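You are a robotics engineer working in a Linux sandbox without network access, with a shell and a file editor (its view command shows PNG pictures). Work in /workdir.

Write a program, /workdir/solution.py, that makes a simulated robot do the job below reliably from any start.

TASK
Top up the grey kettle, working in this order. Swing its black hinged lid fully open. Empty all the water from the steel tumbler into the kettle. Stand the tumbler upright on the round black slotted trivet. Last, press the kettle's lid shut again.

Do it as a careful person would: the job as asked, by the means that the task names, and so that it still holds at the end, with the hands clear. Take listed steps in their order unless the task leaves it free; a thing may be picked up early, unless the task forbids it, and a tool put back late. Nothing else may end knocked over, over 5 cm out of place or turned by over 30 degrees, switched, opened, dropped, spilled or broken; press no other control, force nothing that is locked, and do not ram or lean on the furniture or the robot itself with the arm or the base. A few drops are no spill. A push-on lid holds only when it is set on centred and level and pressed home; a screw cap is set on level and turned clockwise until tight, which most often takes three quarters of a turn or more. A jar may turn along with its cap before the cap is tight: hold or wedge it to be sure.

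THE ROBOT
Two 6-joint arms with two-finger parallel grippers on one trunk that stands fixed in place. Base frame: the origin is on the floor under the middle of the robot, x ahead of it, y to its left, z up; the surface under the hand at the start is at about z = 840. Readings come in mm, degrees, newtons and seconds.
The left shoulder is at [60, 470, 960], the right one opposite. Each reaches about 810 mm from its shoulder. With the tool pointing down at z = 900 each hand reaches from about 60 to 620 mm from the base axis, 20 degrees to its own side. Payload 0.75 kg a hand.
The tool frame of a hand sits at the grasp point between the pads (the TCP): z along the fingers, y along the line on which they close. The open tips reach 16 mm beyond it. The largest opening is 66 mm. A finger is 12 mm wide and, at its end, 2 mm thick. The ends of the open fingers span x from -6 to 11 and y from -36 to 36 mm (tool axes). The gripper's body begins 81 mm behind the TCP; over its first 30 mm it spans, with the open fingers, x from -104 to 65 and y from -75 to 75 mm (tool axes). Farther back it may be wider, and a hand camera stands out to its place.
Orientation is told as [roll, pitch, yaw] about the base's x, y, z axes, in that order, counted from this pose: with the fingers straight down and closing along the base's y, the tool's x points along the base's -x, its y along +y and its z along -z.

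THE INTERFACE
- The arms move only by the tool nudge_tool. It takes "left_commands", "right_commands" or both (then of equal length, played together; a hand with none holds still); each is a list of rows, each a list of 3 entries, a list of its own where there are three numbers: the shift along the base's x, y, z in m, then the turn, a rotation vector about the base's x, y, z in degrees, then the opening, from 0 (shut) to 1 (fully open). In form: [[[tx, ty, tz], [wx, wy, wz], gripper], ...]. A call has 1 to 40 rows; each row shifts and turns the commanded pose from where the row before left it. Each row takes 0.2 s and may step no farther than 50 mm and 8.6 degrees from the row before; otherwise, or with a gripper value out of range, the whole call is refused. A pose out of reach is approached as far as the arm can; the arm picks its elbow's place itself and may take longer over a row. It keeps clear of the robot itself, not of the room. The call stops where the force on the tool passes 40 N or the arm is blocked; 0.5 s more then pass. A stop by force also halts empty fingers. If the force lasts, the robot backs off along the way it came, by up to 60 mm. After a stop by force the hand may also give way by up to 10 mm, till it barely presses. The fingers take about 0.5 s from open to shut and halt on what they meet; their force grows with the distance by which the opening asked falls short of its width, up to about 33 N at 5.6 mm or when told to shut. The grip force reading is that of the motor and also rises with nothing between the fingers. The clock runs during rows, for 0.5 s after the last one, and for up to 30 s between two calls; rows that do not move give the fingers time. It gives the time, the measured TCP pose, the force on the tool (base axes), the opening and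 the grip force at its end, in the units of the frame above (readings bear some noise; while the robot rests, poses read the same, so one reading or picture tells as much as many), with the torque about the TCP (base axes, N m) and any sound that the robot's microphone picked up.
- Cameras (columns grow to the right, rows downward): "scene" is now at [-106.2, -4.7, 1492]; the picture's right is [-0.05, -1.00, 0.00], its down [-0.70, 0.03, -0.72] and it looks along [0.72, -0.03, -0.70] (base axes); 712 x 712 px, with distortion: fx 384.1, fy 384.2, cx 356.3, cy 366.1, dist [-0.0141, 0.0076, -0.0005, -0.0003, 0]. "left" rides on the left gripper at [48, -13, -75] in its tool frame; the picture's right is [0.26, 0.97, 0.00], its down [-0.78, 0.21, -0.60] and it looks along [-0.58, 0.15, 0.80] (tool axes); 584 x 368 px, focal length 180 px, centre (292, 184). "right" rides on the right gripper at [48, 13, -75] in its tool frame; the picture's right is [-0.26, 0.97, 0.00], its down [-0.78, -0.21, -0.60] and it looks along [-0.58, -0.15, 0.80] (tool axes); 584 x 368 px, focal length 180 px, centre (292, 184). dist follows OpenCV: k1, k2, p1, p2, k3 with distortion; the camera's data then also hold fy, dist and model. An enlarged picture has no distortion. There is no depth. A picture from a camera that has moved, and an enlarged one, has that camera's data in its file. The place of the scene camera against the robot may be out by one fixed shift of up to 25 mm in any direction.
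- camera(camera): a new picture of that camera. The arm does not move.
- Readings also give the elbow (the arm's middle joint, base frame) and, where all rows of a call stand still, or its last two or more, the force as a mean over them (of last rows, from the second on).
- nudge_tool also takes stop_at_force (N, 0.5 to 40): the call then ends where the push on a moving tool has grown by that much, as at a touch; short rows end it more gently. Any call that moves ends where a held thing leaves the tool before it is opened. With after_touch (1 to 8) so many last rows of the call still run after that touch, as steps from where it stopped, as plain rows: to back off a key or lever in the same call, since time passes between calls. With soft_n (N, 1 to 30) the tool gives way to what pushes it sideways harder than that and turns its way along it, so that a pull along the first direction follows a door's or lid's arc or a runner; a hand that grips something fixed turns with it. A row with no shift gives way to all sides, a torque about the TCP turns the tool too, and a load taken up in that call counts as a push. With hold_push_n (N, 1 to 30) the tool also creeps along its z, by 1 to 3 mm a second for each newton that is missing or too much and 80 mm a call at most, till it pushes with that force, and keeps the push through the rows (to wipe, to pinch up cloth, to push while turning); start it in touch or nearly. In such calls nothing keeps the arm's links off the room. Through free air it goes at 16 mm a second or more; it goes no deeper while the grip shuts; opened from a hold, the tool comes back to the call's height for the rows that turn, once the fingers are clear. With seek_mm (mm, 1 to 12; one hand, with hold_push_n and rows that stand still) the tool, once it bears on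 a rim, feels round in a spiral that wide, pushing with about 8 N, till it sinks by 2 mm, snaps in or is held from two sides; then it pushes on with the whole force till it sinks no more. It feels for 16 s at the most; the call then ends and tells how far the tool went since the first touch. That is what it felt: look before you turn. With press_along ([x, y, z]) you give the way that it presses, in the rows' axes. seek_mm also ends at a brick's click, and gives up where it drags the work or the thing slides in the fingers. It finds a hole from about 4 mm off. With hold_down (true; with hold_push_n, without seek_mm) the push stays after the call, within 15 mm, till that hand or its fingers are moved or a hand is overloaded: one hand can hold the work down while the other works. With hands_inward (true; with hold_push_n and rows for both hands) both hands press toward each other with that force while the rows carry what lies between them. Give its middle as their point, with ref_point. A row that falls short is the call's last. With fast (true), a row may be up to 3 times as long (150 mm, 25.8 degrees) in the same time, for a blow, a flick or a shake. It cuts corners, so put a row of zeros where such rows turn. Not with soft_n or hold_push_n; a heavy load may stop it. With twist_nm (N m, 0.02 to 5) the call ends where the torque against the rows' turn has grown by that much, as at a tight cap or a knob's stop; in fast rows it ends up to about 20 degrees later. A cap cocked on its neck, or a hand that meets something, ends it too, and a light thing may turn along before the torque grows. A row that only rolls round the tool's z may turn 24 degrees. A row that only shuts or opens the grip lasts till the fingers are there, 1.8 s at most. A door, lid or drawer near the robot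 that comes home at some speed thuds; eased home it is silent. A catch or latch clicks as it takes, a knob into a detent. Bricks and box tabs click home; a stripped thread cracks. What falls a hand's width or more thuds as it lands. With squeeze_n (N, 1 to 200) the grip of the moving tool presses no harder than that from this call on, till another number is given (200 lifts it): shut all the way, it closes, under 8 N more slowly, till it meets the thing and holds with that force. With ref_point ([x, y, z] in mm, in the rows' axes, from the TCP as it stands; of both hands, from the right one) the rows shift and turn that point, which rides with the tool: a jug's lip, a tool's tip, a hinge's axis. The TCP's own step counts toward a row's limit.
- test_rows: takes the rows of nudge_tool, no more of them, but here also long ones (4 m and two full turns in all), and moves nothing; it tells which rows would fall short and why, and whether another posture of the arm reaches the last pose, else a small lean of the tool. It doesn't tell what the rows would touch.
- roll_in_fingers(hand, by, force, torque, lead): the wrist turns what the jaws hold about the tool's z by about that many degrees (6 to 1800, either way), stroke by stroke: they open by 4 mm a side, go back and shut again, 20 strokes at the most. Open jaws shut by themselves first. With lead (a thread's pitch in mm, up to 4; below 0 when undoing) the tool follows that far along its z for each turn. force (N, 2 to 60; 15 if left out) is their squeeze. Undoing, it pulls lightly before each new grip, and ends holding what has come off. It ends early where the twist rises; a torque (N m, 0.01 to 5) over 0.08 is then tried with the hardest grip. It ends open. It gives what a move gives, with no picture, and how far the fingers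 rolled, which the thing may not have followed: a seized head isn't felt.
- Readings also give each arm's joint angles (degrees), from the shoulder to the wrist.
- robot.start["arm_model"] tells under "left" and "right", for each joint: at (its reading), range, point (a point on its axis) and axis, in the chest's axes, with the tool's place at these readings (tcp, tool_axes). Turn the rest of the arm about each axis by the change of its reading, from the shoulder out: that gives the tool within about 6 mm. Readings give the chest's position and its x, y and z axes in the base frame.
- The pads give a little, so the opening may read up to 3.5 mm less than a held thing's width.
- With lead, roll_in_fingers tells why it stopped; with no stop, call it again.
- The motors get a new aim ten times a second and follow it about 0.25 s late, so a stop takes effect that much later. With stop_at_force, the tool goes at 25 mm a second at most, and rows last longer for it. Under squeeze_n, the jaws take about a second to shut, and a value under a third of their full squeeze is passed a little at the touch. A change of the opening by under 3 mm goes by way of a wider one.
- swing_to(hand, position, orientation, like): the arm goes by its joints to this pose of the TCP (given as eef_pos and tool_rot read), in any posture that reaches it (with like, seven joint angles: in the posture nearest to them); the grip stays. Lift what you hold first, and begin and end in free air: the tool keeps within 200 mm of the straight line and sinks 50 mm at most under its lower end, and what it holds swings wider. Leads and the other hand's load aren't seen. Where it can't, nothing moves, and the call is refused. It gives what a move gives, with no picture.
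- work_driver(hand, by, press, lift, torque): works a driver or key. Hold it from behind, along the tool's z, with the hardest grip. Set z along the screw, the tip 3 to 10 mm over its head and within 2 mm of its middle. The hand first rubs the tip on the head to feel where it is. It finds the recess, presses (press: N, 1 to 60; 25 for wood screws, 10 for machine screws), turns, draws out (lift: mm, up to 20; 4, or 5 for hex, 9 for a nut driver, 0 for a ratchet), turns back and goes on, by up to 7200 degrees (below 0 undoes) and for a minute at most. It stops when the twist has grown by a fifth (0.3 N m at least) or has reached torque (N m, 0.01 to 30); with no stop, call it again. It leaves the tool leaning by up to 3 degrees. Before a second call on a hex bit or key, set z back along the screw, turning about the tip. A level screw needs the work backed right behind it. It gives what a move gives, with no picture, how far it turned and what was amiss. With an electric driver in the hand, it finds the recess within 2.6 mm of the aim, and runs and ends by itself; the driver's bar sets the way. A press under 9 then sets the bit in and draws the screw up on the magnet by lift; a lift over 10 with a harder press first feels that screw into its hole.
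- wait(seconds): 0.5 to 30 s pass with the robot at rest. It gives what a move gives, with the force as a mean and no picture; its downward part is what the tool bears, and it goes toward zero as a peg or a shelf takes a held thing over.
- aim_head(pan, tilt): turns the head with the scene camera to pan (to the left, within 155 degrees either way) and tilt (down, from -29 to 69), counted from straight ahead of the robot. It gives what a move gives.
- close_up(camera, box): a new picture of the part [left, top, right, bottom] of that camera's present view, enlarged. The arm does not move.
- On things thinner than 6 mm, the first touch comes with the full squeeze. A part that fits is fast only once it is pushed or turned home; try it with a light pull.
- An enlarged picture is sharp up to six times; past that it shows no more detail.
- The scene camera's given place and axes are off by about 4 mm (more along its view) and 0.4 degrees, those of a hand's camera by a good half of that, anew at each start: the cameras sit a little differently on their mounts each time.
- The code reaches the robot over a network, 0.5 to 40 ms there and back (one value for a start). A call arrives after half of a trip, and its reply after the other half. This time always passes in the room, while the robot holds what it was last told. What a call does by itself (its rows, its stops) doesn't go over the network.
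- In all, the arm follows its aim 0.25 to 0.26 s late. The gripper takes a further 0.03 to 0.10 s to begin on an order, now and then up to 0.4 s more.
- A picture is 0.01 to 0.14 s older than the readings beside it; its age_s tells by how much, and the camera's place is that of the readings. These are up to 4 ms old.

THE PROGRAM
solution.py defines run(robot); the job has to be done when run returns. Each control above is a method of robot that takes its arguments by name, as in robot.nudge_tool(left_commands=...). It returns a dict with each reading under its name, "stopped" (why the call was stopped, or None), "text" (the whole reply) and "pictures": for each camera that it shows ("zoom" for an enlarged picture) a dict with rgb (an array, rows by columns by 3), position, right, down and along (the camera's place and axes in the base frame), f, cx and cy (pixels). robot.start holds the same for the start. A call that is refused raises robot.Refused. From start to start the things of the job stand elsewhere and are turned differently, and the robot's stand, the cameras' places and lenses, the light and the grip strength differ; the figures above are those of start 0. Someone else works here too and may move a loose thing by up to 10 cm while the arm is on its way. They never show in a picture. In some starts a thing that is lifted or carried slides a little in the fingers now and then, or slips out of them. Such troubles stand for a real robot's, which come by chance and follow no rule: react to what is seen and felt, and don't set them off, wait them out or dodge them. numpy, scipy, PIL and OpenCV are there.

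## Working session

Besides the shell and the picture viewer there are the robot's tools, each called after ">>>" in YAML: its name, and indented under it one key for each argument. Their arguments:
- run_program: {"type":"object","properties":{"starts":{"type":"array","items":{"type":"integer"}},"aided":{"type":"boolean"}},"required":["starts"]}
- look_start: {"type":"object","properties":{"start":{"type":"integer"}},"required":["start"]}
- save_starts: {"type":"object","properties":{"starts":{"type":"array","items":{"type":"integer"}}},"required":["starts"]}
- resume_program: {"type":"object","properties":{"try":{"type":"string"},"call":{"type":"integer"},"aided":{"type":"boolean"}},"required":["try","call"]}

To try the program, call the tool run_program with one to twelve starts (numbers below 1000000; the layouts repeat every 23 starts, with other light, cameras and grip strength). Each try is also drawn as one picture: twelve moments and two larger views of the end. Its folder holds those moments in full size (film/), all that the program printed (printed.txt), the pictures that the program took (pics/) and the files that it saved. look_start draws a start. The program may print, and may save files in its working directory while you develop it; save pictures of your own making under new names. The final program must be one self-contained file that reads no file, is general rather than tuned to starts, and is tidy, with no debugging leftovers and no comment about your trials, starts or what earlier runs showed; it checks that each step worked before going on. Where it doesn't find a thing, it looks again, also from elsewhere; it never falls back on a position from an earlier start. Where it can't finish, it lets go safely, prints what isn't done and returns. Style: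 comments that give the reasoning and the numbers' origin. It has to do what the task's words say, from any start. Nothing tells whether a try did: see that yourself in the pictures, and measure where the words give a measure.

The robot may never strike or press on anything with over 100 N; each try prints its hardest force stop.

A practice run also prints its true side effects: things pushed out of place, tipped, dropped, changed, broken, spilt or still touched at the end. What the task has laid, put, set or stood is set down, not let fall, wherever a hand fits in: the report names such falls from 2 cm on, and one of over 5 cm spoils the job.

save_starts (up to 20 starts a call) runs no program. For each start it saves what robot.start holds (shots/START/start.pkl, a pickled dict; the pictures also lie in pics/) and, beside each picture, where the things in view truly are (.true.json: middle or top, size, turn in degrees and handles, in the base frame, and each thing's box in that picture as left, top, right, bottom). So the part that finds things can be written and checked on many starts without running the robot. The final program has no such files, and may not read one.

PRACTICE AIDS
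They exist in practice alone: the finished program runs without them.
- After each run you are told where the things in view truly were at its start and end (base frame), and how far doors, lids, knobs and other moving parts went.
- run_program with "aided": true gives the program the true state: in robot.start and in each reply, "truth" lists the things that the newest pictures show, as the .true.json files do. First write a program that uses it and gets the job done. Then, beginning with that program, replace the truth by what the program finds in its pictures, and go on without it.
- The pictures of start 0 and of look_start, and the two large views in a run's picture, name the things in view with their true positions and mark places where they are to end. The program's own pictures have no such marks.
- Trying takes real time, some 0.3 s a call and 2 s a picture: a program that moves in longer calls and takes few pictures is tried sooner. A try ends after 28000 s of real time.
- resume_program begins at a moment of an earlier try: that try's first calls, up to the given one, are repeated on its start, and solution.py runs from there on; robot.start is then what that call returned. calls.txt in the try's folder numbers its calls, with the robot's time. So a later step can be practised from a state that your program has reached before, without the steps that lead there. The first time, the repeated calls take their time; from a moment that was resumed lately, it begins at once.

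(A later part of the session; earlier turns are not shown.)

View /workdir/runs/058_start2336/film.png

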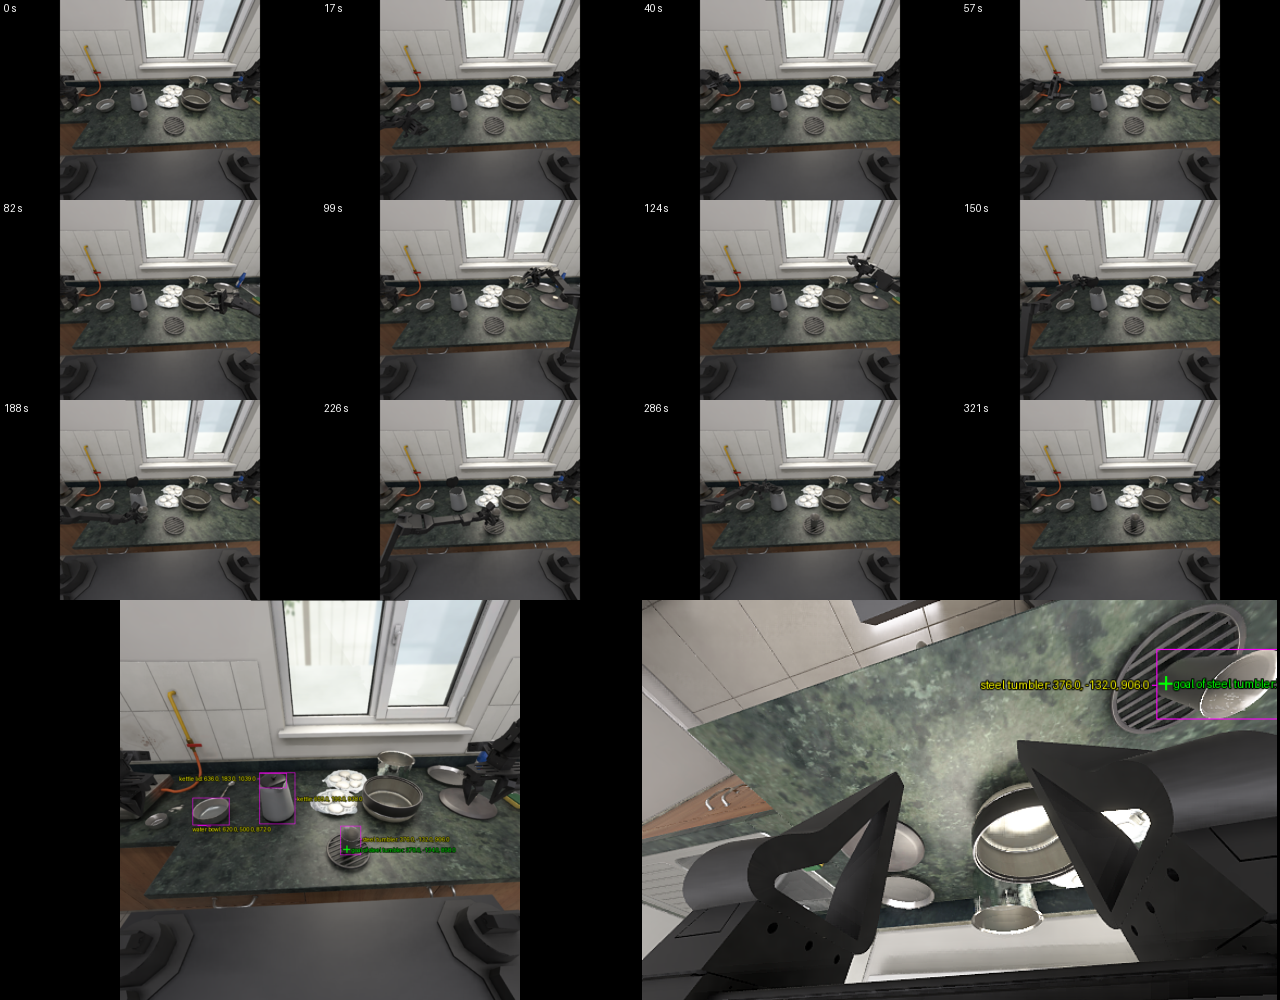

